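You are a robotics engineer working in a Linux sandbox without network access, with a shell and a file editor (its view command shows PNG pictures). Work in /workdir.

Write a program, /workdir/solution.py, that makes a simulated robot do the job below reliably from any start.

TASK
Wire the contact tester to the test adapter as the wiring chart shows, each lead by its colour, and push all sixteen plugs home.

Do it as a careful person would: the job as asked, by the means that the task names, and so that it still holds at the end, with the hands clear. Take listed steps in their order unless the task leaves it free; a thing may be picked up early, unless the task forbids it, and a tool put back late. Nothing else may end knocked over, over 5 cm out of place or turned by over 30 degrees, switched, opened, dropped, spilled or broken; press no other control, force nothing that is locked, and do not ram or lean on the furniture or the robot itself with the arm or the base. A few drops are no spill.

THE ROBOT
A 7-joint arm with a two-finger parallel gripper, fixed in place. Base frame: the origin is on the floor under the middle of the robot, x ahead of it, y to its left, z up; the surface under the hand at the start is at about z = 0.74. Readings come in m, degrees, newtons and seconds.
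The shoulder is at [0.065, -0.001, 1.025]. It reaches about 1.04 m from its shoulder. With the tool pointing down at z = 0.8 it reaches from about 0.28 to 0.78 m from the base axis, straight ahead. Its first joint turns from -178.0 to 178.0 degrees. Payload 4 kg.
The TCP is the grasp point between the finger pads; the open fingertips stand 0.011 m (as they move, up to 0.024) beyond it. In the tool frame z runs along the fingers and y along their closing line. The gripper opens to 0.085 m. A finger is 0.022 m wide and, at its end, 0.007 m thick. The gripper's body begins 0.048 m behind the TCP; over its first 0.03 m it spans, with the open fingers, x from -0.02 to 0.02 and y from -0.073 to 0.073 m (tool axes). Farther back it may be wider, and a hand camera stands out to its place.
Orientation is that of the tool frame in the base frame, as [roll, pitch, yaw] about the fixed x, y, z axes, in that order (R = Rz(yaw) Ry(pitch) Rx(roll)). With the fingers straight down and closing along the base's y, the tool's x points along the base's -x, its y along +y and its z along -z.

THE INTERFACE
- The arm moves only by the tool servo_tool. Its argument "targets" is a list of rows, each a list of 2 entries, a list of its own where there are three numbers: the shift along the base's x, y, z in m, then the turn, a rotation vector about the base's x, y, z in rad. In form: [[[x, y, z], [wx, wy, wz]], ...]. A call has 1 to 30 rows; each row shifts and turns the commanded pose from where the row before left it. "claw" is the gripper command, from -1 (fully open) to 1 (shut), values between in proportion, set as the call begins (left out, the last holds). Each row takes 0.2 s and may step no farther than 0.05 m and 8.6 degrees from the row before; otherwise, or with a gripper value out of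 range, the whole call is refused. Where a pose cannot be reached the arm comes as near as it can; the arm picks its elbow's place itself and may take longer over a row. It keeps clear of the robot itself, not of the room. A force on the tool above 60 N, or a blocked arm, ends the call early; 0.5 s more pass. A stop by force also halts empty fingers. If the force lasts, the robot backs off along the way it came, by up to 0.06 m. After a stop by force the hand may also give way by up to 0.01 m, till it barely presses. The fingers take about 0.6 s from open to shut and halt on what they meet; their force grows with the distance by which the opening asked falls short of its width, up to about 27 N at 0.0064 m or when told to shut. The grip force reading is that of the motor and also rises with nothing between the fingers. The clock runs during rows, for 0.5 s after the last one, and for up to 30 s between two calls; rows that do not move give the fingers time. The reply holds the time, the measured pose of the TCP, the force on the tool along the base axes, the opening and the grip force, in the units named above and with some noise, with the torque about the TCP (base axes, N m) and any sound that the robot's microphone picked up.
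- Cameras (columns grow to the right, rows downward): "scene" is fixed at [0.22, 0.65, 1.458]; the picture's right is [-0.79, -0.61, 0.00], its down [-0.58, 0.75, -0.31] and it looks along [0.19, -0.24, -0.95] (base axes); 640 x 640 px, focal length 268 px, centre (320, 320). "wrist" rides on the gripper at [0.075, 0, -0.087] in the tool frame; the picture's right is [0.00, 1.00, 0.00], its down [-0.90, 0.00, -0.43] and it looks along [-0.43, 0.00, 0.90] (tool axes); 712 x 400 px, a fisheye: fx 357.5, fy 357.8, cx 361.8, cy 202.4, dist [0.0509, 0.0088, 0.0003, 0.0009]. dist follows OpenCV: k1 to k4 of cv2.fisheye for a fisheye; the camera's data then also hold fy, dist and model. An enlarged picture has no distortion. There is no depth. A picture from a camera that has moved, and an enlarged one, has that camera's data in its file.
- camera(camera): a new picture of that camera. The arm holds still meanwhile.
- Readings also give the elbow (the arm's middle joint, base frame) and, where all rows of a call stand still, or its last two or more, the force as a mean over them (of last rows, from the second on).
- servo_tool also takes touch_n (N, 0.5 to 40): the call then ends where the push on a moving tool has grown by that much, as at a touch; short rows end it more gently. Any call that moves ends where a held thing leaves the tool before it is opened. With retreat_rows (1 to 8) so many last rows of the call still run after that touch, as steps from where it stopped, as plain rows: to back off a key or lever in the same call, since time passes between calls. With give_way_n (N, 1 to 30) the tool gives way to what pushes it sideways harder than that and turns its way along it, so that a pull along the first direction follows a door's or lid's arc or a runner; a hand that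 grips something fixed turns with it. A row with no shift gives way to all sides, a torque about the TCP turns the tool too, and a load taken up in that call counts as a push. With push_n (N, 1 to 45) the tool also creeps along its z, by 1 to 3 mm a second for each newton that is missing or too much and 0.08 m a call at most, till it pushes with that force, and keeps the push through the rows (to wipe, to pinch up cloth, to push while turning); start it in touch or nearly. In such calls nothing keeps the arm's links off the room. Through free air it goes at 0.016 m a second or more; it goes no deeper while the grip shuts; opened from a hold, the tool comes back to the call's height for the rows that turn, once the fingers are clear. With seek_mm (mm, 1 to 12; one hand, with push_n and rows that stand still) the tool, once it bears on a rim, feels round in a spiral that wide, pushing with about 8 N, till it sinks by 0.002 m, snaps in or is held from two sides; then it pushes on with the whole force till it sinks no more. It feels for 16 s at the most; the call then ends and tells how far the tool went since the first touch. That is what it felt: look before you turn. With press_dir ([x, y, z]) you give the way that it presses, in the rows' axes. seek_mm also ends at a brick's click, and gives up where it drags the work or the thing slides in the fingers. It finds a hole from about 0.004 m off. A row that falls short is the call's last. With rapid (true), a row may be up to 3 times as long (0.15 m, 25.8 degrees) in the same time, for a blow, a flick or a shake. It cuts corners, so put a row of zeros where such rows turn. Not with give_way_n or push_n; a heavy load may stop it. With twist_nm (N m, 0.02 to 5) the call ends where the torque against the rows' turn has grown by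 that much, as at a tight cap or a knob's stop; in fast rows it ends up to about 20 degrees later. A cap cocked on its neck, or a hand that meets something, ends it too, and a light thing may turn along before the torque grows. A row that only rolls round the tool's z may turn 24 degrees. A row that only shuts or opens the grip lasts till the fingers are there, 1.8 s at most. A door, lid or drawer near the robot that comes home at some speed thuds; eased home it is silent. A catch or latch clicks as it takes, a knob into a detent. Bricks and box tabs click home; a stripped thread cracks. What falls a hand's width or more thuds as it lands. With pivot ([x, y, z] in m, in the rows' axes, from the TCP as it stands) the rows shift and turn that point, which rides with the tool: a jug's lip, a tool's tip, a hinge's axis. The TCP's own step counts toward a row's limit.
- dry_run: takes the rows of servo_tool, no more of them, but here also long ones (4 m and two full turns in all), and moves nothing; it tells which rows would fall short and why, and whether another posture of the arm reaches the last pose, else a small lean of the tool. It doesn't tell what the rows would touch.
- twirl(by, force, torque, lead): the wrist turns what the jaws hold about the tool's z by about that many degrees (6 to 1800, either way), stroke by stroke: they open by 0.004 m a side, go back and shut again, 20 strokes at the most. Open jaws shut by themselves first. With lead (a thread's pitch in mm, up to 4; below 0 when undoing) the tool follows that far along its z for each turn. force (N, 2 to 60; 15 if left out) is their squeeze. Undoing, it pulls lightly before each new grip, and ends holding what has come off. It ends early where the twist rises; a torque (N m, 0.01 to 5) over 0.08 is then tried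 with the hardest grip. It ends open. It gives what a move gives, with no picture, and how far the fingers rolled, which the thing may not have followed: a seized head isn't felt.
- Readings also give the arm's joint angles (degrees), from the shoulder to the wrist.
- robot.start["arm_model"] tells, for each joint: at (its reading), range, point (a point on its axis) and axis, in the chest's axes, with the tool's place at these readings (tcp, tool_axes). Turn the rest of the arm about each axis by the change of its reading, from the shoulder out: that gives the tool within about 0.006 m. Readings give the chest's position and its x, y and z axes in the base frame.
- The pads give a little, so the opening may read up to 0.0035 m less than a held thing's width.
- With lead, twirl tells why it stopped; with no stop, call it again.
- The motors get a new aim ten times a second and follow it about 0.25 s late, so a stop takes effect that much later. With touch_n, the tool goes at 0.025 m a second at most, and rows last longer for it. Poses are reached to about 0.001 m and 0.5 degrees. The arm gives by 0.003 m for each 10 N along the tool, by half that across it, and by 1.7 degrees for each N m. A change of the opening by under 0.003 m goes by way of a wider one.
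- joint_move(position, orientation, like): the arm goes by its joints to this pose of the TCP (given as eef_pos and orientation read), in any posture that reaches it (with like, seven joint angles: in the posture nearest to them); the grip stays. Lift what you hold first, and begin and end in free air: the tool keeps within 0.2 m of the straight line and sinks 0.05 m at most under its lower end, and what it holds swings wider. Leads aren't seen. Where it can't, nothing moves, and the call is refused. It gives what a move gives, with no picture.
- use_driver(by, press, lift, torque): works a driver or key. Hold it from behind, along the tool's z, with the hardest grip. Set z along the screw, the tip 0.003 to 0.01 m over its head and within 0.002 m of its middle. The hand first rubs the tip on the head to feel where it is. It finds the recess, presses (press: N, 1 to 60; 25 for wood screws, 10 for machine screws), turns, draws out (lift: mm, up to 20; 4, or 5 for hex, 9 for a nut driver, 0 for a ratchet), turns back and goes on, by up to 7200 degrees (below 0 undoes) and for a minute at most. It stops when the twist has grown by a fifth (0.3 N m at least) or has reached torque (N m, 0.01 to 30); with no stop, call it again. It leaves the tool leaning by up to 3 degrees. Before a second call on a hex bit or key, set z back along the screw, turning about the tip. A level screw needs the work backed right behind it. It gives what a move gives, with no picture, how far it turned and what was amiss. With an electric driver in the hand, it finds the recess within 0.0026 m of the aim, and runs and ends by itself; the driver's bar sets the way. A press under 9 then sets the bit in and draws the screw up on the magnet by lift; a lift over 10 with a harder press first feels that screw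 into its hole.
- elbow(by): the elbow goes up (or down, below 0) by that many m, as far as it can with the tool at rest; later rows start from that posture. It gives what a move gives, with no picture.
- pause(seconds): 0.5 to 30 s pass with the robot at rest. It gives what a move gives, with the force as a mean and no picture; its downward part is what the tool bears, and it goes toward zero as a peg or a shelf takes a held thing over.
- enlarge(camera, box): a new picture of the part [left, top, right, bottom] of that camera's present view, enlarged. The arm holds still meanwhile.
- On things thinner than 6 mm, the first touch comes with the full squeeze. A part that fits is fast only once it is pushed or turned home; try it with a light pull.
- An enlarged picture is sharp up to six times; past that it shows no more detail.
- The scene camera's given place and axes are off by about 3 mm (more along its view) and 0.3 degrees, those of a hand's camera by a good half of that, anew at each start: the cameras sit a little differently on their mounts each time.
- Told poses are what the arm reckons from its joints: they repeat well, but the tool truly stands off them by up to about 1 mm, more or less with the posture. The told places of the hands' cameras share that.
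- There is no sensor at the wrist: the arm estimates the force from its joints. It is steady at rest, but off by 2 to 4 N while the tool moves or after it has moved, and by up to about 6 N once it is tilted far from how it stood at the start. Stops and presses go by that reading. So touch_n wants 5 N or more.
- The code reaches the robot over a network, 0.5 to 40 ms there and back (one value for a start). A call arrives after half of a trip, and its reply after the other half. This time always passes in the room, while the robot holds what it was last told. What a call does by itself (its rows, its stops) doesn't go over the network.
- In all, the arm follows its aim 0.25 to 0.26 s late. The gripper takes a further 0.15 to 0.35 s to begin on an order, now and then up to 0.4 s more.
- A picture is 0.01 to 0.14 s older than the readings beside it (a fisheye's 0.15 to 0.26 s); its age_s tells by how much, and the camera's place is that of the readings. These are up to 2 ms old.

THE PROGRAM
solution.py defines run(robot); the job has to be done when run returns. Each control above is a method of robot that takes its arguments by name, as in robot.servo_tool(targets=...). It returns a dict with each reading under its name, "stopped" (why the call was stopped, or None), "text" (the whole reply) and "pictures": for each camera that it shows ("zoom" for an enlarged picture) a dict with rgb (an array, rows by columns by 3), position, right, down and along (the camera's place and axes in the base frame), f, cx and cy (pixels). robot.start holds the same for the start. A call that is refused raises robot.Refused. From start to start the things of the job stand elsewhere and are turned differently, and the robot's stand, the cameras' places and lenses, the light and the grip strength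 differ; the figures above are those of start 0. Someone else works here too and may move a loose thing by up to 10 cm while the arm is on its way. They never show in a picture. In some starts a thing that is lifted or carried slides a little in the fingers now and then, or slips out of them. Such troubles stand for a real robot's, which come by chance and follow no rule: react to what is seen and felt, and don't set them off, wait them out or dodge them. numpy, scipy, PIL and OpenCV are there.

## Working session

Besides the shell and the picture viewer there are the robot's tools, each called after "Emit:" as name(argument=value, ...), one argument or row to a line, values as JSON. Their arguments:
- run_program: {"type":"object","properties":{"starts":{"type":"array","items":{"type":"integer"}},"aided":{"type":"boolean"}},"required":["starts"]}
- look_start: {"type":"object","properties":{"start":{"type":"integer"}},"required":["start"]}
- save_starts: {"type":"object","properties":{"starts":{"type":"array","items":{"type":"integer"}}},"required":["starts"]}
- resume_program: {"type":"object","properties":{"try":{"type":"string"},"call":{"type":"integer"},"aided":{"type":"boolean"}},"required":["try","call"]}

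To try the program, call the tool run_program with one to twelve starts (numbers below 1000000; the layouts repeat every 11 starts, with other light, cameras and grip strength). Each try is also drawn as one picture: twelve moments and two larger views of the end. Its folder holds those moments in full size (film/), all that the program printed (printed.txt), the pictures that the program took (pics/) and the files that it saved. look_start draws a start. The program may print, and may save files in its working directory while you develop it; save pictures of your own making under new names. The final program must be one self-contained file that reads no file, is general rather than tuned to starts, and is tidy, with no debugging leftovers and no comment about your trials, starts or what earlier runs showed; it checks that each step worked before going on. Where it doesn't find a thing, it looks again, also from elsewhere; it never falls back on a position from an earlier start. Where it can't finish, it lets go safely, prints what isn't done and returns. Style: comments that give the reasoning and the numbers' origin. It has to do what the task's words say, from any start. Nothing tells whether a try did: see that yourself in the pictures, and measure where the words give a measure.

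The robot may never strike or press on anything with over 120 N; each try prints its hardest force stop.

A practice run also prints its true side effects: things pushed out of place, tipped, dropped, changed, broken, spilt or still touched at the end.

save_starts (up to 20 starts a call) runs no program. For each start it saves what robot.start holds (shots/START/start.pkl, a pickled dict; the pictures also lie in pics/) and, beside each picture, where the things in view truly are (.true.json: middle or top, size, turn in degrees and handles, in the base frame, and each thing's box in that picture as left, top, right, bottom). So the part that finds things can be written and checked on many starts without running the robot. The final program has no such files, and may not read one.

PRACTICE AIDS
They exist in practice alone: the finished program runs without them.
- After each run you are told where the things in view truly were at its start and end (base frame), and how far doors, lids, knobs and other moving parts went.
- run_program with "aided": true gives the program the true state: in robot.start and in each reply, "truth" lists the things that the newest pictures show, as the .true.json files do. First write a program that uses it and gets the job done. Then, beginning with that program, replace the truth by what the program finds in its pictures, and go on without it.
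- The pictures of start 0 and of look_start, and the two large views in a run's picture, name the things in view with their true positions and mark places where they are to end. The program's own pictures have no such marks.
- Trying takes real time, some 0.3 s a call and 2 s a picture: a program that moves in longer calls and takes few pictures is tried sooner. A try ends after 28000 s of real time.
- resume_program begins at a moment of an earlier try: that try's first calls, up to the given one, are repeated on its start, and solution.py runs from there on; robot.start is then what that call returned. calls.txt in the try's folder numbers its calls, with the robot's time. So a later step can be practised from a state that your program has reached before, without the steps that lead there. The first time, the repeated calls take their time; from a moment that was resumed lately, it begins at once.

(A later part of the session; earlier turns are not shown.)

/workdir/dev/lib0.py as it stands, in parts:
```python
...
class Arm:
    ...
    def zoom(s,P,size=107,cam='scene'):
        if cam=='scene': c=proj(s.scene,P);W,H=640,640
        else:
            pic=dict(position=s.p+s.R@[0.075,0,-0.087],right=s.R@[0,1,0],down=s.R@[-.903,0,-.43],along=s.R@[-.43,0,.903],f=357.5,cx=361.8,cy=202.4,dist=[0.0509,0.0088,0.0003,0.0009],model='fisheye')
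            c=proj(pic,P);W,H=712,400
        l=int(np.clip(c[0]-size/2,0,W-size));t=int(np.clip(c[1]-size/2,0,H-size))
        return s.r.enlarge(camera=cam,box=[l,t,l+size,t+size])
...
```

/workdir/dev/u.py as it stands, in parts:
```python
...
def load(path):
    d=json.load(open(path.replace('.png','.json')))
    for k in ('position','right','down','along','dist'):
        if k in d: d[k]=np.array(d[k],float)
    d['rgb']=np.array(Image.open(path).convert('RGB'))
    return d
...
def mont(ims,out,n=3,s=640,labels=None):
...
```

View /workdir/pics/a.png

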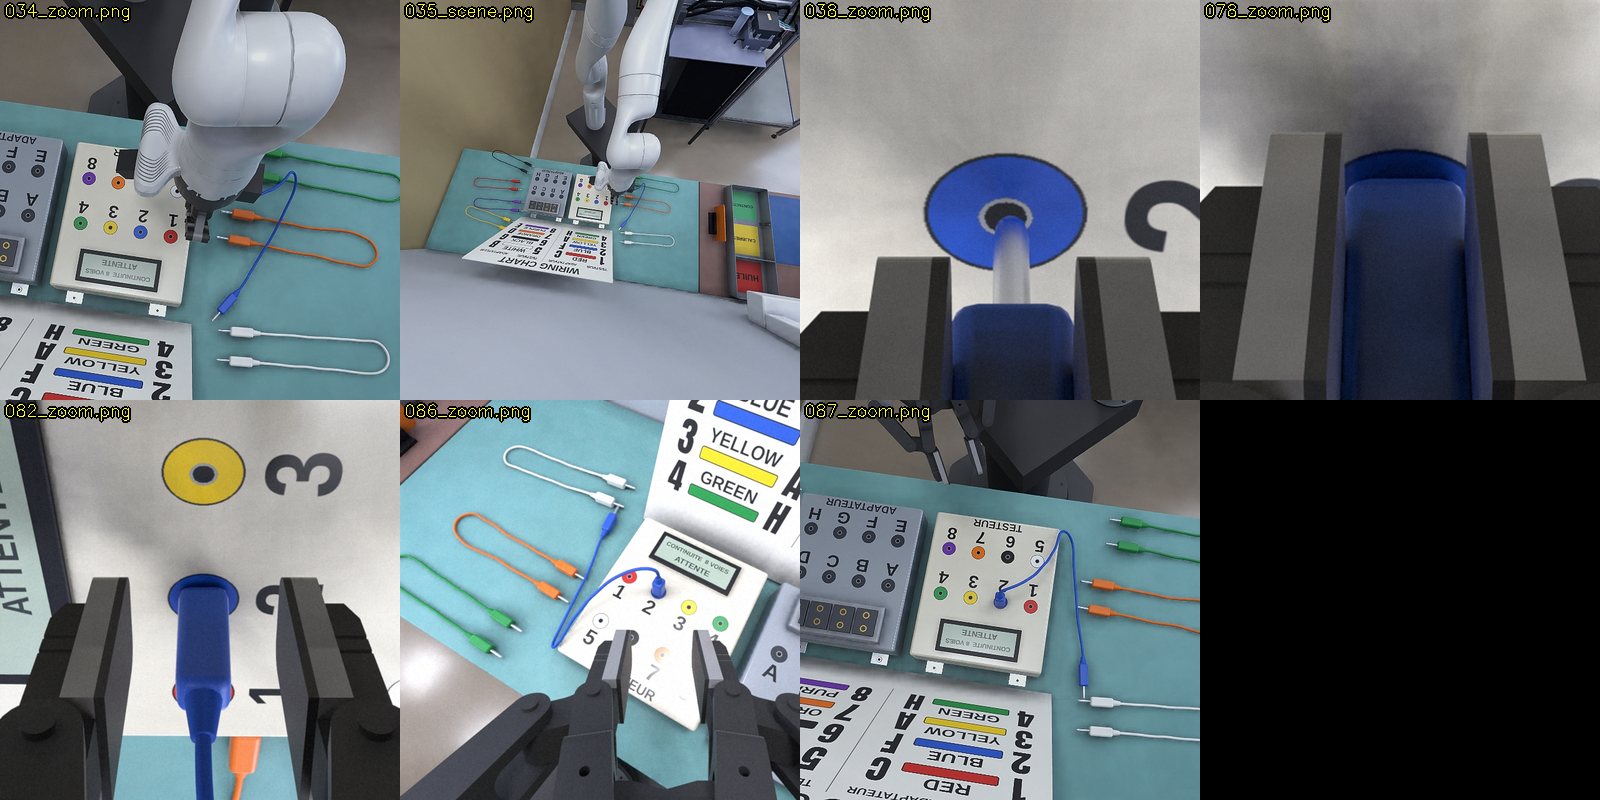

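```bash
cd /workdir; mkdir -p src; cat > src/10_base.py <<'E'
import itertools

import cv2
import numpy as np
from scipy import ndimage
from scipy.optimize import least_squares, linear_sum_assignment
from scipy.spatial.transform import Rotation

# ---------------------------------------------------------------------------
# The equipment. Lengths are in m, measured by triangulation in enlarged
# pictures. Bench frame: the origin is on the mat under socket 1, x runs along
# the socket rows toward the adapter, y toward the chart, z up.
# ---------------------------------------------------------------------------
EX, EY, UP = np.eye(3)
PANEL_Z = 0.050                     # top of both boxes
RING_R = 0.009                      # coloured ring round a socket
SOCKETS = {name: np.array([0.0417 * (i % 4) + 0.200 * (i // 8), -0.065 * (i % 8 // 4), PANEL_Z])
           for i, name in enumerate("12345678ABCDEFGH")}
PANEL_MIDDLE = np.mean(list(SOCKETS.values()), axis=0)
# The paints, as RGB in neutral light; the tester's rings show them in this order.
PAINTS = {"red": (200, 45, 45), "blue": (45, 85, 200), "yellow": (220, 190, 45),
          "green": (45, 150, 75), "white": (220, 222, 228), "black": (42, 42, 46),
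          "orange": (230, 115, 45), "purple": (110, 55, 170)}


class Trouble(Exception):
    """A step didn't work; the caller may look again and repeat it."""


def unit(v):
    v = np.asarray(v, float)
    return v / (np.linalg.norm(v, axis=-1, keepdims=True) + 1e-12)


def norm(v):
    return np.linalg.norm(v, axis=-1)


def dot(a, b):
    return np.sum(a * b, axis=-1)


def turn(vector):
    """Rotation matrix of a rotation vector."""
    return Rotation.from_rotvec(vector).as_matrix()


def turn_of(matrix):
    """Rotation vector of a rotation matrix."""
    return Rotation.from_matrix(matrix).as_rotvec()


def level(heading):
    """Level unit vector with this heading (degrees from x toward y)."""
    a = np.radians(heading)
    return np.stack([np.cos(a), np.sin(a), np.zeros_like(a)], axis=-1)


def heading_of(v):
    return np.degrees(np.arctan2(v[..., 1], v[..., 0]))


def wrap(degrees):
    return (degrees + 180) % 360 - 180


def tool_axes(heading, dip):
    """Tool axes (as columns) for fingers that point `dip` degrees below the level
    direction `heading` and close level. Below a dip of 90 the camera is on top."""
    h, d = level(heading), np.radians(dip)[..., None]
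    x, z = h * np.sin(d) + UP * np.cos(d), h * np.cos(d) - UP * np.sin(d)
    return np.stack([x, np.cross(z, x), z], axis=-1)


def grid(*axes):
    """Every combination of the given values, one flat array for each axis."""
    return [a.ravel() for a in np.meshgrid(*axes, indexing="ij")]


def sample(image, px):
    """Bilinear values of an image at pixel places (pixel centres lie at +0.5)."""
    flat = (px.reshape(-1, 2) - 0.5).astype(np.float32)
    count = len(flat)
    flat = np.pad(flat, ((0, -count % 1024), (0, 0))).reshape(-1, 1024, 2)  # remap limits a side
    out = cv2.remap(image, flat, None, cv2.INTER_LINEAR, borderMode=cv2.BORDER_CONSTANT)
    return out.reshape((-1,) + image.shape[2:])[:count].reshape(px.shape[:-1] + image.shape[2:])


def blur(image, sigma):
    return cv2.GaussianBlur(image.astype(np.float32), (0, 0), sigma)


class View:
    """A picture without distortion, and its camera (axes: right, down, along as columns)."""

    def __init__(self, picture, place, axes):
        self.rgb, self.f = picture["rgb"], picture["f"]
        self.centre = np.array([picture["cx"], picture["cy"]])
        self.place, self.axes = place, axes
        self.tool = None        # a wrist view's tool pose (place, axes) ...
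        self.opening = None     # ... and finger opening

    def pixel(self, points):
        q = (points - self.place) @ self.axes
        return self.centre + self.f * q[..., :2] / np.maximum(q[..., 2:], 1e-3)

    def ray(self, px):
        q = (np.asarray(px, float) - self.centre) / self.f
        return unit(np.concatenate([q, np.ones_like(q[..., :1])], axis=-1) @ self.axes.T)

    def at_height(self, px, z):
        ray = self.ray(px)
        return self.place + ray * ((z - self.place[2]) / ray[..., 2])[..., None]

    def inside(self, points, border=2):
        px = self.pixel(points)
        return np.all((px > border) & (px < np.array(self.rgb.shape[1::-1]) - border), axis=-1)

    def plan(self, xs, ys, z, image=None):
        """The picture (or a map of its size) laid on the level plane at height z."""
        x, y = np.meshgrid(xs, ys)
        points = np.stack([x, y, np.full_like(x, z)], axis=-1)
        return sample(self.rgb if image is None else image, self.pixel(points))


def told_pose(picture):
    """A camera's place and axes in the base frame, as the robot tells them."""
    axes = np.column_stack([picture[k] for k in ("right", "down", "along")])
    return np.array(picture["position"], float), Rotation.from_matrix(axes).as_matrix()


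E
cat > src/20_arm.py <<'E'
# ---------------------------------------------------------------------------
# The arm, commanded in the bench frame
# ---------------------------------------------------------------------------
FULL_OPENING = 0.085
ROW_SHIFT, ROW_TURN = 0.045, 8.0    # just under the limits of a servo row


class Arm:
    def __init__(self, robot):
        self.robot = robot
        self.origin, self.frame = np.zeros(3), np.eye(3)    # the bench, in the base frame
        self.take(robot.start)
        # Rows count from the commanded pose, so that is kept beside the measured one.
        self.aim_base = self.pose_base
        self.lens = robot.start["pictures"]["wrist"]
        place, axes = told_pose(self.lens)
        p, R = self.pose_base
        self.told_mount = R.T @ (place - p), R.T @ axes     # wrist camera in the tool frame
        self.mount = self.told_mount
        model = robot.start["arm_model"]
        joints = np.array(model["point"]) + robot.start["chest position"]
        self.shoulder_base = np.array([*joints[0, :2], joints[1, 2]])
        self.upper = norm(joints[3] - joints[1])
        self.fore = norm(joints[5] - joints[3])
        self.hand = norm(np.array(model["tcp"]) - model["point"][5])

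    def take(self, reply):
        self.reply = reply
        self.pose_base = (np.array(reply["eef_pos"], float),
                          Rotation.from_euler("xyz", reply["orientation"], degrees=True).as_matrix())
        self.opening = reply["gripper_width"]
        self.joints = np.array(reply["joint angles"], float)

    def to_bench(self, p, R):
        return (p - self.origin) @ self.frame, self.frame.T @ R

    def to_base(self, p, R):
        return self.origin + self.frame @ p, self.frame @ R

    @property
    def pose(self):
        return self.to_bench(*self.pose_base)

    @property
    def aim(self):
        return self.to_bench(*self.aim_base)

    @property
    def shoulder(self):
        return (self.shoulder_base - self.origin) @ self.frame

    @property
    def force(self):
        return np.array(self.reply.get("mean force", self.reply["contact_force"])) @ self.frame

    # ----- reach -----

    def posture(self, p, R):
        """For tool poses, with the elbow up: the distance from shoulder to wrist and the
        three wrist joints (degrees), in the solution that keeps joint 5 within 90 degrees."""
        x, z = R[..., 0], R[..., 2]
        line = p - self.hand * z - self.shoulder
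        reach, line = norm(line), unit(line)
        side = unit(np.cross(UP, line))
        bend = np.arccos(np.clip((reach ** 2 + self.fore ** 2 - self.upper ** 2)
                                 / (2 * reach * self.fore), -1, 1))[..., None]
        fore = line * np.cos(bend) - np.cross(line, side) * np.sin(bend)
        hinge = unit(np.cross(fore, z) + 1e-6 * side)
        hinge = hinge * np.where(dot(hinge, side) < 0, -1, 1)[..., None]
        j5 = -np.arctan2(dot(np.cross(side, hinge), fore), dot(side, hinge))
        j6 = np.arctan2(dot(np.cross(fore, z), hinge), dot(fore, z))
        j7 = np.arctan2(dot(x, hinge), dot(x, np.cross(z, hinge)))
        return reach, np.degrees(j5), np.degrees(j6), np.degrees(j7)

    def ease(self, p, R):
        """How far tool poses stay inside the arm's range: below 0 is out of it, 1 is ample."""
        reach, _, j6, j7 = self.posture(p, R)
        return np.minimum.reduce([(self.upper + self.fore - 0.012 - reach) / 0.05,
                                  (reach - 0.27) / 0.05,    # the elbow's stop is at 0.245
                                  (112 - abs(j6)) / 15, (160 - abs(j7)) / 25,
                                  np.ones_like(reach)])

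    def lean_and_roll(self, p, R):
        """Splits an orientation into its lean from straight down (a rotation vector) and its
        heading, the latter unwrapped round the arm's own direction as joint 7 demands."""
        axis = np.cross(-UP, R[:, 2])
        lean = unit(axis) * np.arctan2(norm(axis), -R[2, 2])
        outward = 90 + wrap(heading_of(p - self.hand * R[:, 2] - self.shoulder) - 90)
        expected = outward + self.posture(p, R)[3]
        return lean, expected + wrap(heading_of(turn(-lean) @ R[:, 0]) - expected)

    def path(self, stations, point=(0, 0, 0), step=ROW_SHIFT, start=None):
        """Poses, a row apart, through the stations. `point` (tool frame) moves in straight
        lines, and the tool rolls the way round that spares joint 7 its stop."""
        poses = [start or self.aim]
        for p1, R1 in stations:
            p0, R0 = poses[-1]
            (lean0, roll0), (lean1, roll1) = self.lean_and_roll(p0, R0), self.lean_and_roll(p1, R1)
            if norm(turn_of(R1 @ R0.T)) < 0.2:
                roll1 = roll0 + wrap(roll1 - roll0)
            angle = np.hypot(np.degrees(norm(lean1 - lean0)), roll1 - roll0)
            for count in itertools.count(max(1, int(max(norm(p1 - p0) / step, angle / ROW_TURN)))):
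                t = np.linspace(0, 1, count + 1)[:, None]
                Rs = turn(lean0 + t * (lean1 - lean0)) @ tool_axes(
                    roll0 + t[:, 0] * (roll1 - roll0), np.full(count + 1, 90.0))
                ps = (1 - t) * (p0 + R0 @ point) + t * (p1 + R1 @ point) - Rs @ point
                turns = np.degrees(norm(turn_of(Rs[1:] @ Rs[:-1].transpose(0, 2, 1))))
                if norm(np.diff(ps, axis=0)).max() <= step * 1.05 and turns.max() <= ROW_TURN * 1.05:
                    break
            poses += list(zip(ps[1:], Rs[1:]))
        return poses[1:]

    def rows(self, poses):
        poses = [self.aim_base] + [self.to_base(*pose) for pose in poses]
        return [[(p1 - p0).tolist(), turn_of(R1 @ R0.T).tolist()]
                for (p0, R0), (p1, R1) in zip(poses, poses[1:])]

    def can_follow(self, poses):
        """Asks the robot itself whether it would reach all these poses."""
        keep = np.unique(np.linspace(len(poses) - 1, 0, 30).round().astype(int))
        try:
            return "would fall short" not in self.robot.dry_run(
                targets=self.rows([poses[i] for i in keep]))
        except self.robot.Refused:
            return False

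    # ----- moving -----

    def follow(self, poses, opening=None, rest=0, **options):
        """Runs through the poses and `rest` still rows. Returns why it stopped early, or None."""
        poses = list(poses) + [poses[-1] if len(poses) else self.aim] * rest
        if opening is not None:
            options["claw"] = float(np.clip(1 - 2 * opening / FULL_OPENING, -1, 1))
        self.heard = ""
        for first in range(0, len(poses), 30):
            part, before = poses[first:first + 30], self.aim
            self.take(self.robot.servo_tool(targets=self.rows(part), **options))
            self.heard += str(self.reply.get("heard", ""))
            if self.reply["stopped"]:
                self.aim_base = self.pose_base
                return self.reply["stopped"]
            self.aim_base = self.to_base(*part[-1])
        return None

    def move(self, p, R=None, step=ROW_SHIFT, **options):
        station = np.asarray(p, float), self.aim[1] if R is None else R
        return self.follow(self.path([station], step=step), **options)

    def grip(self, opening):
        self.follow([], opening=opening, rest=1)

    # ----- looking -----

    def wrist_view(self, picture):
        """Places a wrist picture by the calibrated mount instead of the told one."""
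        place, axes = told_pose(picture)
        R = axes @ self.told_mount[1].T
        p, R = self.to_bench(place - R @ self.told_mount[0], R)
        view = View(picture, p + R @ self.mount[0], R @ self.mount[1])
        view.tool, view.opening = (p, R), self.opening
        return view

    def snap(self, target, size):
        """An enlarged wrist picture, `size` fisheye pixels wide, round a point."""
        p, R = self.pose
        q = ((target - p) @ R - self.mount[0]) @ self.mount[1]
        angle = np.arctan2(norm(q[:2]), q[2])
        px = unit(q[:2]) * self.lens["f"] * angle * (1 + self.lens["dist"][0] * angle ** 2)
        px += self.lens["cx"], self.lens["cy"]
        limit = np.array(self.lens["rgb"].shape[1::-1]) - size
        left, top = np.clip(px - size / 2, 0, limit).astype(int).tolist()
        reply = self.robot.enlarge(camera="wrist", box=[left, top, left + size, top + size])
        return reply["pictures"]["zoom"]

    def look(self, target, size=400):
        return self.wrist_view(self.snap(target, size))

    def viewpoint(self, target, distance, R, above=0.0):
        """The tool pose with axes R whose camera sees `target` from that distance, `above`
        degrees over the middle of its picture (the fingers fill the lower part)."""
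        a = np.radians(above)
        sight = self.mount[1] @ [0, -np.sin(a), np.cos(a)]
        return target - R @ (self.mount[0] + distance * sight), R


E
cat > src/30_bench.py <<'E'
# ---------------------------------------------------------------------------
# Finding the bench and calibrating the wrist camera on its sockets
# ---------------------------------------------------------------------------
MAT_HEIGHT = 0.74       # "about", says the job; the calibration refines it


def find_panel(picture):
    """The bench's origin and frame, to about 1 cm, from the pattern of the sixteen rings in
    a scene picture."""
    cell, half = 0.003, 66      # a ring is 6 cells wide; the pattern fits in 132 cells

    def spots(rgb):
        light = np.log(rgb.astype(np.float32) + 15)
        return np.clip(blur(light, 1) - blur(light, 3.5), -0.25, 0.25)

    xs, ys = np.arange(-0.4, 1.1, cell), np.arange(-1.0, 1.0, cell)     # the arm's reach
    seen = spots(View(picture, *told_pose(picture)).plan(xs, ys, MAT_HEIGHT + PANEL_Z))

    def match(heading):
        frame = turn(np.radians(heading) * UP)
        pattern = np.full((2 * half, 2 * half, 3), (190, 190, 180), np.uint8)
        for socket, paint in zip(SOCKETS.values(), list(PAINTS.values()) + [(80, 80, 78)] * 8):
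            at = ((frame @ (socket - PANEL_MIDDLE))[:2] / cell + half) * 16
            cv2.circle(pattern, at.astype(int).tolist(), int(RING_R / cell * 16), paint, -1,
                       cv2.LINE_AA, 4)
        _, score, _, (i, j) = cv2.minMaxLoc(cv2.matchTemplate(seen, spots(pattern), cv2.TM_CCORR))
        middle = np.array([xs[i + half], ys[j + half], MAT_HEIGHT + PANEL_Z])
        return score, heading, middle - frame @ PANEL_MIDDLE, frame

    rough = max(match(heading) for heading in range(-180, 180, 3))[1]
    return max(match(rough + d) for d in np.arange(-2, 2.1, 0.5))[2:]


def find_ring(view, near, search):
    """The pixel of the socket whose ring lies within `search` of a point, or None."""
    cell = 0.00025
    offsets = np.arange(-round((search + 0.012) / cell), round((search + 0.012) / cell) + 1) * cell
    if not view.inside(near + level(np.arange(0, 360, 45.0)) * (search + 0.012)).all():
        return None
    patch = blur(np.log(view.plan(near[0] + offsets, near[1] + offsets, near[2]) + 20.0), 1)
    gy, gx = np.gradient(patch, axis=(0, 1))
    # Edge directions as doubled angles, so that light-to-dark and dark-to-light count alike.
    edges = np.sum((gx + 1j * gy) ** 2, axis=2)
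    edges /= abs(edges) + 0.03 ** 2
    around = np.add.outer(1j * np.arange(-47, 48), np.arange(-47, 48)) * cell
    weight = np.exp(-((abs(around) - RING_R) / 0.0005) ** 2)
    circle = weight / weight.sum() * np.exp(2j * np.angle(around))
    fit = cv2.matchTemplate(*[np.dstack([a.real, a.imag]).astype(np.float32)
                              for a in (edges, circle)], cv2.TM_CCORR)
    if fit.max() < 0.55:        # under about three quarters of the rim are in sight
        return None
    j, i = ndimage.center_of_mass(np.maximum(fit - 0.8 * fit.max(), 0))
    return view.pixel(near + [offsets[47] + i * cell, offsets[47] + j * cell, 0])


def adjust(arm, sightings):
    """Fits the bench's pose and the camera's mount to sightings (picture, socket, pixel).
    Returns their median error in pixels."""
    origin, frame = arm.origin, arm.frame

    def errors(x):
        arm.origin, arm.frame = origin + x[:3], turn(x[3] * UP) @ frame
        arm.mount = arm.told_mount[0] + x[4:7], turn(x[7:]) @ arm.told_mount[1]
        views = {id(picture): picture for picture, _, _ in sightings}
        views = {key: arm.wrist_view(picture) for key, picture in views.items()}
        misses = [views[id(picture)].pixel(socket) - px for picture, socket, px in sightings]
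        # The told mount is good to about 2 mm and 0.2 degrees, the mat's height to a few mm.
        return np.concatenate([*misses, x[4:7] / 0.002, x[7:] / 0.0035,
                               [(arm.origin[2] - MAT_HEIGHT) / 0.003]])

    best = least_squares(errors, np.zeros(10), x_scale=0.001, loss="soft_l1", f_scale=1.5).x
    return np.median(norm(errors(best)[:-7].reshape(-1, 2)))


def calibrate(arm, scene):
    """Sets the arm's bench frame and camera mount. Views with the hand rolled both ways and
    from two distances tell an error of the mount from one of the bench."""
    arm.origin, arm.frame = find_panel(scene)
    sightings = []
    for shift, distance, heading, dip in [(0, 0.34, 90, 70), (-0.1, 0.23, 165, 85),
                                          (0.1, 0.23, 165, 85), (0.1, 0.23, 90, 50),
                                          (0.1, 0.23, 10, 80), (-0.1, 0.23, 10, 85)]:
        target = PANEL_MIDDLE + shift * EX
        p, R = arm.viewpoint(target, distance, tool_axes(heading, dip), above=5)
        if arm.move(p, R, opening=FULL_OPENING, rest=2):
            continue
        picture = arm.snap(target, 400 if distance > 0.3 else 280)
        view = arm.wrist_view(picture)
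        search = 0.006 if sightings else 0.018
        found = [(picture, socket, find_ring(view, socket, search)) for socket in SOCKETS.values()]
        sightings += [sighting for sighting in found if sighting[2] is not None]
        if len(sightings) < 8:
            raise Trouble("the sockets aren't where the scene camera suggested")
        error = adjust(arm, sightings)
        log("calib", len(sightings), error, arm.origin, heading_of(arm.frame[:, 0]), arm.mount[0], arm.joints)  #D
    dump("sight", [({k: v for k, v in p.items() if k != "rgb"}, s, x) for p, s, x in sightings], arm.told_mount, arm.mount, arm.origin, arm.frame)  #D
    if len(sightings) < 30 or error > 4:
        raise Trouble("the wrist camera's views of the sockets don't agree")


E
cat > src/90_dev.py <<'E'
import time as _time, pickle as _pickle
np.set_printoptions(precision=4, suppress=True, linewidth=200, legacy="1.25")
_T0 = _time.time(); _ARM = [None]; _N = [0]; _VIEWS = []
def log(*a):
    arm = _ARM[0]
    a = [round(float(x), 4) if isinstance(x, (float, np.floating)) else x for x in a]
    with open("log.txt", "a") as f:
        print("[%d %.0f/%.0f]" % (_N[0], arm.reply.get("time_s", 0) if arm else 0, _time.time() - _T0), *a, file=f)
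def dump(name, *a):
    _pickle.dump(a, open(name + ".pkl", "wb"))
class _Count:
    def __init__(s, r): s._r = r; s.start = r.start; s.Refused = r.Refused
    def __getattr__(s, k):
        def f(**kw):
            _N[0] += 1
            r = getattr(s._r, k)(**kw)
            s.truth = r.get("truth")
            if r.get("stopped") and "as much as was asked" not in r["stopped"]: log("STOP", r["stopped"][:200])
            if "would fall short" in r: log("DRY", r["text"][:200])
            if "thud" in str(r.get("heard")): log("THUD")
            return r
        return f
_look = Arm.look
def _look2(self, target, size=400):
    v = _look(self, target, size)
    v.n = _N[0]
    with open("views.pkl", "ab") as f:
        _pickle.dump(dict(n=_N[0], f=v.f, cx=v.centre[0], cy=v.centre[1], place=v.place, axes=v.axes, tool=v.tool, opening=v.opening, truth=self.robot.truth, origin=self.origin, frame=self.frame, sum=int(v.rgb.sum())), f)
    return v
Arm.look = _look2
_init = Arm.__init__
def _init2(self, robot):
    _init(self, _Count(robot)); _ARM[0] = self
    log("wall", _time.strftime("%H:%M:%S"))
Arm.__init__ = _init2
E
cat > dev/e4.py <<'E'
def run(robot):
    arm=Arm(robot)
    calibrate(arm,robot.start['pictures']['scene'])
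    for t,dist,h,d in [((-0.17,-0.03,0),0.36,110,65),((-0.17,0.03,0),0.36,90,45),((0.16,0.2,0.13),0.42,90,25),((0.48,0.03,0),0.36,70,42),((0.48,-0.03,0),0.36,50,58)]:
        p,R=arm.viewpoint(np.array(t),dist,tool_axes(h,d),above=8)
        log(arm.ease(p,R),arm.posture(p,R))
        arm.move(p,R,rest=1);log(arm.joints,arm.pose[0]-p)
        arm.look(np.array(t))
E
cat src/[123]*.py src/90_dev.py dev/e4.py > solution.py
```

```text
(no output)
```

Emit:
run_program(
  starts=[0,3,6,16],
  aided=true,
)

```text
start 0: the program ran to its end; ended at 34 s after 22 calls; force stops 0; side effects: none; picture: runs/007_start0/film.png
truly, at the start (base frame, m): red test lead middle [0.668, 0.055, 0.743]; red test plug middle [0.558, 0.115, 0.746], turned 151.0 degrees; red test plug middle [0.587, 0.146, 0.746], turned 147.0 degrees; blue test lead middle [0.162, 0.629, 0.743]; blue test plug middle [0.249, 0.541, 0.746], turned 146.0 degrees; blue test plug middle [0.273, 0.574, 0.746], turned 144.0 degrees; yellow test lead middle [0.827, 0.231, 0.743]; yellow test plug middle [0.704, 0.245, 0.746], turned 176.0 degrees; yellow test plug middle [0.715, 0.284, 0.746], turned 162.0 degrees; green test lead middle [0.007, 0.512, 0.743]; green test plug middle [0.101, 0.431, 0.746], turned 174.0 degrees; green test plug middle [0.122, 0.465, 0.746], turned 156.0 degrees; white test lead middle [0.216, 0.717, 0.743]; white test plug middle [0.289, 0.617, 0.746], turned 142.0 degrees; white test plug middle [0.317, 0.645, 0.746], turned 132.0 degrees; black test lead middle [0.564, -0.055, 0.742]
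truly, at the end (base frame, m): red test lead middle [0.668, 0.055, 0.743]; red test plug middle [0.558, 0.115, 0.746], turned 151.0 degrees; red test plug middle [0.587, 0.146, 0.746], turned 147.0 degrees; blue test lead middle [0.162, 0.629, 0.743]; blue test plug middle [0.249, 0.541, 0.746], turned 146.0 degrees; blue test plug middle [0.273, 0.574, 0.746], turned 144.0 degrees; yellow test lead middle [0.827, 0.231, 0.743]; yellow test plug middle [0.704, 0.245, 0.746], turned 176.0 degrees; yellow test plug middle [0.715, 0.284, 0.746], turned 162.0 degrees; green test lead middle [0.007, 0.512, 0.743]; green test plug middle [0.101, 0.431, 0.746], turned 174.0 degrees; green test plug middle [0.122, 0.465, 0.746], turned 156.0 degrees; white test lead middle [0.216, 0.717, 0.743]; white test plug middle [0.289, 0.617, 0.746], turned 142.0 degrees; white test plug middle [0.317, 0.645, 0.746], turned 132.0 degrees; black test lead middle [0.564, -0.055, 0.742]

start 3: the program ran to its end; ended at 33 s after 22 calls; force stops 0; side effects: none; picture: runs/007_start3/film.png
truly, at the start (base frame, m): red test lead middle [0.602, 0.007, 0.743]; red test plug middle [0.513, 0.096, 0.746], turned 133.0 degrees; red test plug middle [0.548, 0.116, 0.746], turned 122.0 degrees; blue test lead middle [0.123, 0.595, 0.743]; blue test plug middle [0.208, 0.505, 0.746], turned 144.0 degrees; blue test plug middle [0.232, 0.537, 0.746], turned 142.0 degrees; yellow test lead middle [0.708, 0.103, 0.743]; yellow test plug middle [0.635, 0.203, 0.746], turned 127.0 degrees; yellow test plug middle [0.671, 0.221, 0.746], turned 116.0 degrees; green test lead middle [0.02, 0.488, 0.743]; green test plug middle [0.103, 0.396, 0.746], turned 147.0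 degrees; green test plug middle [0.128, 0.427, 0.746], turned 137.0 degrees; white test lead middle [0.148, 0.664, 0.743]; white test plug middle [0.257, 0.606, 0.746], turned 167.0 degrees; white test plug middle [0.27, 0.643, 0.746], turned 157.0 degrees; black test lead middle [0.527, -0.031, 0.743]
truly, at the end (base frame, m): red test lead middle [0.602, 0.007, 0.743]; red test plug middle [0.513, 0.096, 0.746], turned 133.0 degrees; red test plug middle [0.548, 0.116, 0.746], turned 122.0 degrees; blue test lead middle [0.123, 0.595, 0.743]; blue test plug middle [0.208, 0.505, 0.746], turned 144.0 degrees; blue test plug middle [0.232, 0.537, 0.746], turned 142.0 degrees; yellow test lead middle [0.708, 0.103, 0.743]; yellow test plug middle [0.635, 0.203, 0.746], turned 127.0 degrees; yellow test plug middle [0.671, 0.221, 0.746], turned 116.0 degrees; green test lead middle [0.02, 0.488, 0.743]; green test plug middle [0.103, 0.396, 0.746], turned 147.0 degrees; green test plug middle [0.128, 0.427, 0.746], turned 137.0 degrees; white test lead middle [0.148, 0.664, 0.743]; white test plug middle [0.257, 0.606, 0.746], turned 167.0 degrees; white test plug middle [0.27, 0.643, 0.746], turned 157.0 degrees; black test lead middle [0.527, -0.031, 0.743]

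start 6: the program ran to its end; ended at 38 s after 22 calls; force stops 0; side effects: none; picture: runs/007_start6/film.png
truly, at the start (base frame, m): red test lead middle [0.88, 0.028, 0.744]; red test plug middle [0.76, 0.057, 0.746], turned 83.0 degrees; red test plug middle [0.774, 0.092, 0.746], turned 89.0 degrees; blue test lead middle [0.352, 0.604, 0.743]; blue test plug middle [0.419, 0.499, 0.746], turned 129.0 degrees; blue test plug middle [0.449, 0.526, 0.746], turned 128.0 degrees; yellow test lead middle [0.935, 0.117, 0.743]; yellow test plug middle [0.854, 0.207, 0.746], turned -140.0 degrees; yellow test plug middle [0.885, 0.233, 0.746], turned 158.0 degrees; green test lead middle [0.2, 0.456, 0.742]; green test plug middle [0.302, 0.386, 0.746], turned -147.0 degrees; green test plug middle [0.319, 0.423, 0.746], turned -155.0 degrees; white test lead middle [0.344, 0.688, 0.743]; white test plug middle [0.436, 0.604, 0.746], turned 145.0 degrees; white test plug middle [0.457, 0.638, 0.746], turned 147.0 degrees; black test lead middle [0.77, -0.071, 0.743]
truly, at the end (base frame, m): red test lead middle [0.88, 0.028, 0.744]; red test plug middle [0.76, 0.057, 0.746], turned 83.0 degrees; red test plug middle [0.774, 0.092, 0.746], turned 89.0 degrees; blue test lead middle [0.352, 0.604, 0.743]; blue test plug middle [0.419, 0.499, 0.746], turned 129.0 degrees; blue test plug middle [0.449, 0.526, 0.746], turned 128.0 degrees; yellow test lead middle [0.935, 0.117, 0.743]; yellow test plug middle [0.854, 0.207, 0.746], turned -140.0 degrees; yellow test plug middle [0.885, 0.233, 0.746], turned 158.0 degrees; green test lead middle [0.2, 0.456, 0.742]; green test plug middle [0.302, 0.386, 0.746], turned -147.0 degrees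; green test plug middle [0.319, 0.423, 0.746], turned -155.0 degrees; white test lead middle [0.344, 0.688, 0.743]; white test plug middle [0.436, 0.604, 0.746], turned 145.0 degrees; white test plug middle [0.457, 0.638, 0.746], turned 147.0 degrees; black test lead middle [0.77, -0.071, 0.743]

start 16: the program ran to its end; ended at 38 s after 22 calls; force stops 0; side effects: none; picture: runs/007_start16/film.png
truly, at the start (base frame, m): red test lead middle [0.772, 0.045, 0.743]; red test plug middle [0.685, 0.132, 0.746], turned -167.0 degrees; red test plug middle [0.715, 0.155, 0.746], turned -171.0 degrees; blue test lead middle [0.258, 0.66, 0.743]; blue test plug middle [0.344, 0.571, 0.746], turned 145.0 degrees; blue test plug middle [0.368, 0.604, 0.746], turned 143.0 degrees; yellow test lead middle [0.965, 0.218, 0.743]; yellow test plug middle [0.864, 0.29, 0.746], turned 147.0 degrees; yellow test plug middle [0.892, 0.319, 0.746], turned 133.0 degrees; green test lead middle [0.163, 0.491, 0.742]; green test plug middle [0.265, 0.421, 0.746], turned -136.0 degrees; green test plug middle [0.282, 0.457, 0.746], turned -149.0 degrees; white test lead middle [0.362, 0.73, 0.743]; white test plug middle [0.457, 0.651, 0.746], turned 156.0 degrees; white test plug middle [0.477, 0.686, 0.746], turned 146.0 degrees; black test lead middle [0.736, 0.006, 0.743]
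truly, at the end (base frame, m): red test lead middle [0.772, 0.045, 0.743]; red test plug middle [0.685, 0.132, 0.746], turned -167.0 degrees; red test plug middle [0.715, 0.155, 0.746], turned -171.0 degrees; blue test lead middle [0.258, 0.66, 0.743]; blue test plug middle [0.344, 0.571, 0.746], turned 145.0 degrees; blue test plug middle [0.368, 0.604, 0.746], turned 143.0 degrees; yellow test lead middle [0.965, 0.218, 0.743]; yellow test plug middle [0.864, 0.29, 0.746], turned 147.0 degrees; yellow test plug middle [0.892, 0.319, 0.746], turned 133.0 degrees; green test lead middle [0.163, 0.491, 0.742]; green test plug middle [0.265, 0.421, 0.746], turned -136.0 degrees; green test plug middle [0.282, 0.457, 0.746], turned -149.0 degrees; white test lead middle [0.362, 0.73, 0.743]; white test plug middle [0.457, 0.651, 0.746], turned 156.0 degrees; white test plug middle [0.477, 0.686, 0.746], turned 146.0 degrees; black test lead middle [0.736, 0.006, 0.743]
```

```bash
cd /workdir; for d in $(ls -d runs/* | tail -4); do echo $d; cut -c1-200 $d/log.txt; done
```

```text
runs/007_start0
[0 0/0] wall 11:19:49
[2 7/12] calib 15 0.9113 [0.2898 0.4683 0.7413] -45.2982 [ 0.0736 -0.0009 -0.0865] [ 72.    3.1  27.8 111.9  -2.1  45.4   1.6]
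[4 10/17] calib 22 1.0592 [0.2883 0.4673 0.742 ] -45.1878 [ 0.0725 -0.0008 -0.0865] [ 64.1  27.9  14.4  95.2 -13.6  56.7  75.7]
[6 12/20] calib 28 1.0396 [0.2877 0.4674 0.7422] -44.9704 [ 0.0727 -0.001  -0.0863] [ 40.7  28.8  16.4  93.6 -14.8  60.  101.2]
[8 17/25] calib 34 0.9625 [0.2876 0.467  0.7421] -44.9687 [ 0.0726 -0.0018 -0.0861] [-36.8  46.4 -84.7 144.8 -62.4 -39.   89.5]
[10 20/28] calib 40 0.9159 [0.2887 0.4668 0.7397] -44.9524 [ 0.0705 -0.0008 -0.0842] [   3.9   41.6  -63.1   97.  -130.3  -71.2   63.7]
[12 22/31] calib 47 0.894 [0.2888 0.4667 0.7396] -44.9543 [ 0.0705 -0.0009 -0.0841] [  26.5   44.   -62.2   90.9 -135.4  -73.7   47.4]
[12 22/31] 1.0 (0.45050492716603496, 16.974648326505395, 37.51237096271495, -36.404795661595784)
[13 26/33] [  39.2   41.   -84.2  104.7 -112.2  -67.9  102.4] [-0.0013 -0.0012 -0.0003]
[14 26/34] 1.0 (0.3941092724794278, 70.30454321263846, 43.595536907527595, -122.30006001754693)
[15 27/35] [ 77.   32.9 -49.1 116.2 -96.5 -67.3  50.3] [-0.0005 -0.0005 -0.0005]
[16 27/36] -1.0651 (0.21674319954587862, -4.906208465186925, -31.202888158172286, 3.0141791444851735)
[17 30/38] [ 29.6   4.1 -53.2 144.7 -61.2 -39.3  36. ] [-0.0988 -0.0191 -0.0308]
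[18 30/39] -0.187 (0.2606516215032618, 50.512031033888455, -28.904115680614698, -25.5107512161557)
[19 32/42] [  3.   15.2 -86.6 144.8 -67.8 -50.8  45.3] [-0.3513  0.043   0.0785]
[20 32/43] 1.0 (0.3618390966055019, 18.164951177919338, 19.61467942659468, -26.869752741269306)
[21 34/44] [   8.8   13.4  -84.   118.9 -113.6  -56.6   73. ] [-0.352   0.0432  0.0785]
runs/007_start16
[0 0/0] wall 11:19:44
[2 7/8] calib 15 0.7571 [0.4308 0.4646 0.7393] -44.7681 [ 0.0741 -0.0017 -0.0872] [ 43.5  19.2  17.2  91.7 -14.1  51.2  23.8]
[4 10/11] calib 22 0.8878 [0.4302 0.465  0.7397] -44.7764 [ 0.0739 -0.0021 -0.087 ] [40.9 38.9 -1.8 74.8 -4.2 65.2 79.8]
[6 12/15] calib 29 0.9628 [0.4306 0.4651 0.7401] -44.9344 [ 0.0739 -0.0019 -0.0869] [22.1 45.1 -0.8 62.4 -4.7 73.1 99.1]
[8 15/18] calib 36 0.98 [0.4309 0.4653 0.7379] -44.9442 [ 0.0742 -0.0011 -0.0846] [-24.9  36.2 -48.6 122.2 -56.2  -5.1  93.2]
[10 19/23] calib 42 1.0606 [0.4308 0.4657 0.738 ] -44.9052 [ 0.0747 -0.0005 -0.0843] [ 60.8  50.4  60.9  74.7 -36.7  70.9 -38.2]
[12 21/26] calib 49 1.0747 [0.4311 0.4658 0.738 ] -44.9676 [ 0.0746 -0.0003 -0.0843] [ 77.9  49.   60.3  75.9 -37.8  75.4 -54.1]
[12 21/26] 1.0 (0.46850110587126664, 2.9206291091937415, 34.96579848515773, -5.985877700410302)
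[13 25/28] [ 96.8  19.8  37.2 103.2 -20.4  37.   14.9] [0.0001 0.0002 0.001 ]
[14 25/29] 1.0 (0.36573689832656064, 88.97729785941068, 29.305693781510517, -122.96519895288121)
[15 31/33] [  58.4   27.   -40.5  121.    92.9   47.3 -121.6] [0.0002 0.     0.0015]
[16 31/34] 0.7433 (0.3071659486687905, 36.41753703086079, -33.72346896222808, -22.164291262903962)
[17 33/36] [ -28.1   25.1  -66.2  131.6  175.9   25.8 -152. ] [0.0007 0.0004 0.0013]
[18 33/37] 1.0 (0.39035483088226325, 67.9547405027246, -22.63859990245949, -46.19757301061329)
[19 36/39] [ -38.8   37.7  -50.4  116.5  146.2    8.8 -112.8] [0.001  0.0001 0.0002]
[20 36/40] 1.0 (0.47634228440524046, 7.130649827836645, 24.674265155089188, -11.248815829514694)
[21 38/42] [  32.9   24.6   31.3  101.4  154.5  -26.8 -162.8] [0.     0.0007 0.0007]
runs/007_start3
[0 0/0] wall 11:19:49
[2 7/12] calib 15 0.8569 [0.2548 0.4318 0.739 ] -45.253 [ 0.0746 -0.001  -0.0875] [ 58.1  -2.7  11.1 117.1   1.9  45.7  -3.6]
[4 10/16] calib 22 1.0701 [0.2537 0.4309 0.7398] -45.1778 [ 0.0737 -0.0009 -0.0873] [ 56.3  22.1   1.3 104.8  -6.4  51.   68.6]
[6 12/19] calib 29 1.1615 [0.2529 0.4309 0.74  ] -44.9298 [ 0.0738 -0.0014 -0.0872] [ 31.8  23.1   5.8 103.1  -9.1  54.4  98.5]
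[8 16/23] calib 36 1.0643 [0.2526 0.4311 0.7414] -44.924 [ 0.0741 -0.0013 -0.0885] [ -17.    12.3  -35.9  144.7 -114.1   10.2  152.9]
[10 19/26] calib 43 0.9944 [0.2529 0.4311 0.7407] -44.9029 [ 0.0737 -0.0008 -0.0879] [   2.6   30.6  -49.7  102.8 -148.4  -58.7   91.7]
[12 21/29] calib 51 1.1356 [0.2533 0.4313 0.7407] -44.9851 [ 0.0735 -0.0005 -0.088 ] [  25.7   32.7  -50.3   99.8 -152.1  -59.7   71.1]
[12 21/29] 1.0 (0.4205801696080918, 20.883509129574666, 37.136451029995335, -45.119759219317075)
[13 24/31] [  41.8   32.   -74.2  103.  -129.3  -61.4  124.2] [-0.0008  0.0133  0.0043]
[14 24/33] 1.0 (0.3768987755595805, 68.01820353839406, 47.10074624442735, -127.09848352048412)
[15 26/34] [  84.    24.9  -38.2  115.9 -110.1  -56.2   70.5] [-0.0007  0.0129  0.0043]
[16 26/35] -1.669 (0.186551697638112, -6.15181222839055, -29.47678719172216, 3.9495065972583867)
[17 30/38] [ -30.8   32.6 -121.3  145.1  -78.5  -56.1   82.1] [-0.0317  0.0085 -0.0033]
[18 30/40] -0.6711 (0.23644423789949165, 60.94677285666093, -33.9288116894837, -25.977472307917335)
[19 31/40] [ -39.8   33.1 -122.1  145.   -80.3  -50.2   87.3] [-0.2672  0.069   0.0999]
[20 31/42] 1.0 (0.32682922299284584, 9.89413444399853, 17.15317515302779, -14.119982201856086)
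[21 33/43] [ -35.4   21.  -118.2  121.1 -119.1  -56.9  102. ] [-0.2677  0.0694  0.0996]
runs/007_start6
[0 0/0] wall 11:19:46
[2 7/9] calib 15 0.8435 [0.4673 0.4353 0.7412] -45.3428 [ 0.0738  0.0007 -0.0865] [ 45.   21.7  26.2  89.1 -21.1  54.2  32.8]
[4 10/13] calib 23 1.036 [0.4669 0.4339 0.7419] -45.3128 [ 0.0731  0.0013 -0.0865] [ 42.3  39.4   9.1  73.5 -11.4  67.3  88.7]
[6 12/16] calib 30 1.0423 [0.4657 0.4338 0.7421] -44.9109 [ 0.0734  0.0006 -0.0863] [ 21.9  47.5   7.8  57.4 -10.8  76.8 105.7]
[8 15/20] calib 37 0.8045 [0.4663 0.4332 0.7374] -44.914 [ 0.0732 -0.     -0.0813] [-14.3  31.3 -25.9 117.2 -77.8  11.8 114.8]
[10 19/24] calib 41 0.8622 [0.4664 0.433  0.7372] -44.9236 [ 0.0728 -0.0002 -0.0811] [ 54.9  52.7  61.9  70.1 -39.3  73.  -33.9]
[12 21/27] calib 48 1.0328 [0.4668 0.4331 0.7368] -44.9755 [ 0.0723  0.     -0.0808] [ 73.6  50.6  63.4  75.1 -40.8  76.6 -48. ]
[12 21/27] 1.0 (0.45860781058160716, -1.5479556213024865, 34.72380200302639, 3.1636321223377677)
[13 24/29] [ 95.4  18.5  42.6 105.5 -26.   38.2  25.5] [-0.0002 -0.0007  0.0002]
[14 24/31] 1.0 (0.3423813153345147, -83.22677601278203, -25.784748007018848, 53.869614671290236)
[15 31/35] [  57.5   21.4  -31.5  126.2   97.8   37.3 -124.2] [ 0.0002 -0.0003 -0.0001]
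[16 31/37] 1.0 (0.32558912921309163, 49.72906041278643, -35.670262071304464, -30.40373455279505)
[17 34/39] [ -37.5   31.5  -72.3  128.6  174.7   21.3 -142.7] [ 0.0008 -0.0013  0.0005]
[18 34/40] 1.0 (0.42615978194272325, 81.42690948823436, -23.747224510871586, -57.63871233879974)
[19 36/42] [ -38.3   38.4  -45.3  109.5  144.8    1.1 -109.4] [ 0.0008 -0.0015  0.0005]
[20 36/44] 1.0 (0.5066128377559312, 1.5138280381686466, 27.405110549785295, -2.459115687928935)
[21 38/45] [  22.4   27.3   24.    94.7  156.5  -29.6 -161.5] [ 0.0011 -0.0009  0.0006]
```

```bash
cd /workdir/dev; cat > lib.py <<'E'
import glob, pickle, json, os, sys
_src=''.join(open(f).read() for f in sorted(glob.glob('/workdir/src/[1-8]*.py')))
open('/tmp/_all.py','w').write(_src)
exec(compile(_src,'/tmp/_all.py','exec'))
from u import mont, Image
np.set_printoptions(precision=4,suppress=True,linewidth=180,legacy='1.25')
def log(*a): pass
def dump(*a): pass
def views(run,only=None):
    "dict call number -> View of a try"
    run=glob.glob('/workdir/runs/*'+run)[0]
    fs=sorted(glob.glob(run+'/pics/*_zoom.json'),key=lambda f:int(os.path.basename(f).split('_')[0])); J=[json.load(open(f)) for f in fs]
    out={};k=0
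    with open(run+'/views.pkl','rb') as f:
        while True:
            try: d=pickle.load(f)
            except EOFError: break
            pb=d['origin']+d['frame']@d['place']
            while not (abs(J[k]['f']-d['f'])<.06 and abs(J[k]['cx']-d['cx'])<.06 and abs(J[k]['cy']-d['cy'])<.06 and norm(pb-J[k]['position'])<0.012): k+=1
            if only is None or d['n'] in only:
                d['rgb']=np.array(Image.open(fs[k][:-4]+'png').convert('RGB'))
                v=View(d,d['place'],d['axes']);v.tool=d['tool'];v.opening=d['opening'];v.d=d;v.n=d['n'];out[d['n']]=v
            k+=1
    return out
E
cat > g4.py <<'E'
from lib import *
obs=[];cams=[]
S=np.array(list(SOCKETS.values()))
for f in glob.glob('../runs/007*/sight.pkl'):
    s,tm,m,o,F=pickle.load(open(f,'rb'));last=None
    for p,sk,px in s:
        if last is None or (p['position']!=last).any():
            pl,ax=told_pose(p);cams.append(((pl-o)@F,F.T@ax,p));last=p['position']
        obs.append((len(cams)-1,np.argmin(norm(S-sk)),px))
ci=np.array([o[0] for o in obs]);si=np.array([o[1] for o in obs]);PX=np.array([o[2] for o in obs])
P=np.array([c[0] for c in cams]);A=np.array([c[1] for c in cams]);f=np.array([c[2]['f'] for c in cams]);C=np.array([[c[2]['cx'],c[2]['cy']] for c in cams])
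def res(x):
    d=x[:48].reshape(16,3);c=x[48:].reshape(-1,6)
    q=np.einsum('ni,nij->nj',(S+d)[si]-(P+c[:,:3])[ci],(turn(c[:,3:])@A)[ci])
    return np.r_[((C[ci]+f[ci,None]*q[:,:2]/q[:,2:]-PX)/0.15).ravel(),c[:,:3].ravel()/0.002,c[:,3:].ravel()/0.003,d[:,:2].ravel()/0.003,d[:,2]/0.0003]
r=least_squares(res,np.zeros(48+6*len(cams)),x_scale=0.001)
print((S+r.x[:48].reshape(16,3)-r.x[:3])*1000, np.std(r.fun[:2*len(obs)])*0.15)
V=[v.rgb for s in (16,6) for v in views(f'007_start{s}').values()]
mont(V[:5]+V[8:9]+sorted(glob.glob('../runs/007_start0/pics/*zoom.png'))[:2],'../pics/a.png',4,480)
E
python3 g4.py
```

```text
[[  0.       0.      50.    ]
 [ 42.2058   0.0417  50.0011]
 [ 84.3555   0.0877  50.037 ]
 [126.4387   0.1122  50.2051]
 [  0.0637 -66.3144  49.9032]
 [ 42.2837 -66.2632  49.9541]
 [ 84.4242 -66.209   50.0165]
 [126.5637 -66.1633  50.05  ]
 [200.852   -0.5264  49.6132]
 [243.0227  -0.6557  49.6046]
 [284.9576  -1.352   50.5034]
 [327.232   -1.0357  49.8319]
 [200.6133 -66.7036  49.7952]
 [242.7588 -66.8091  50.2109]
 [284.8149 -67.3339  50.0251]
 [326.9118 -67.256   50.0338]] 1.3175351651829328
```

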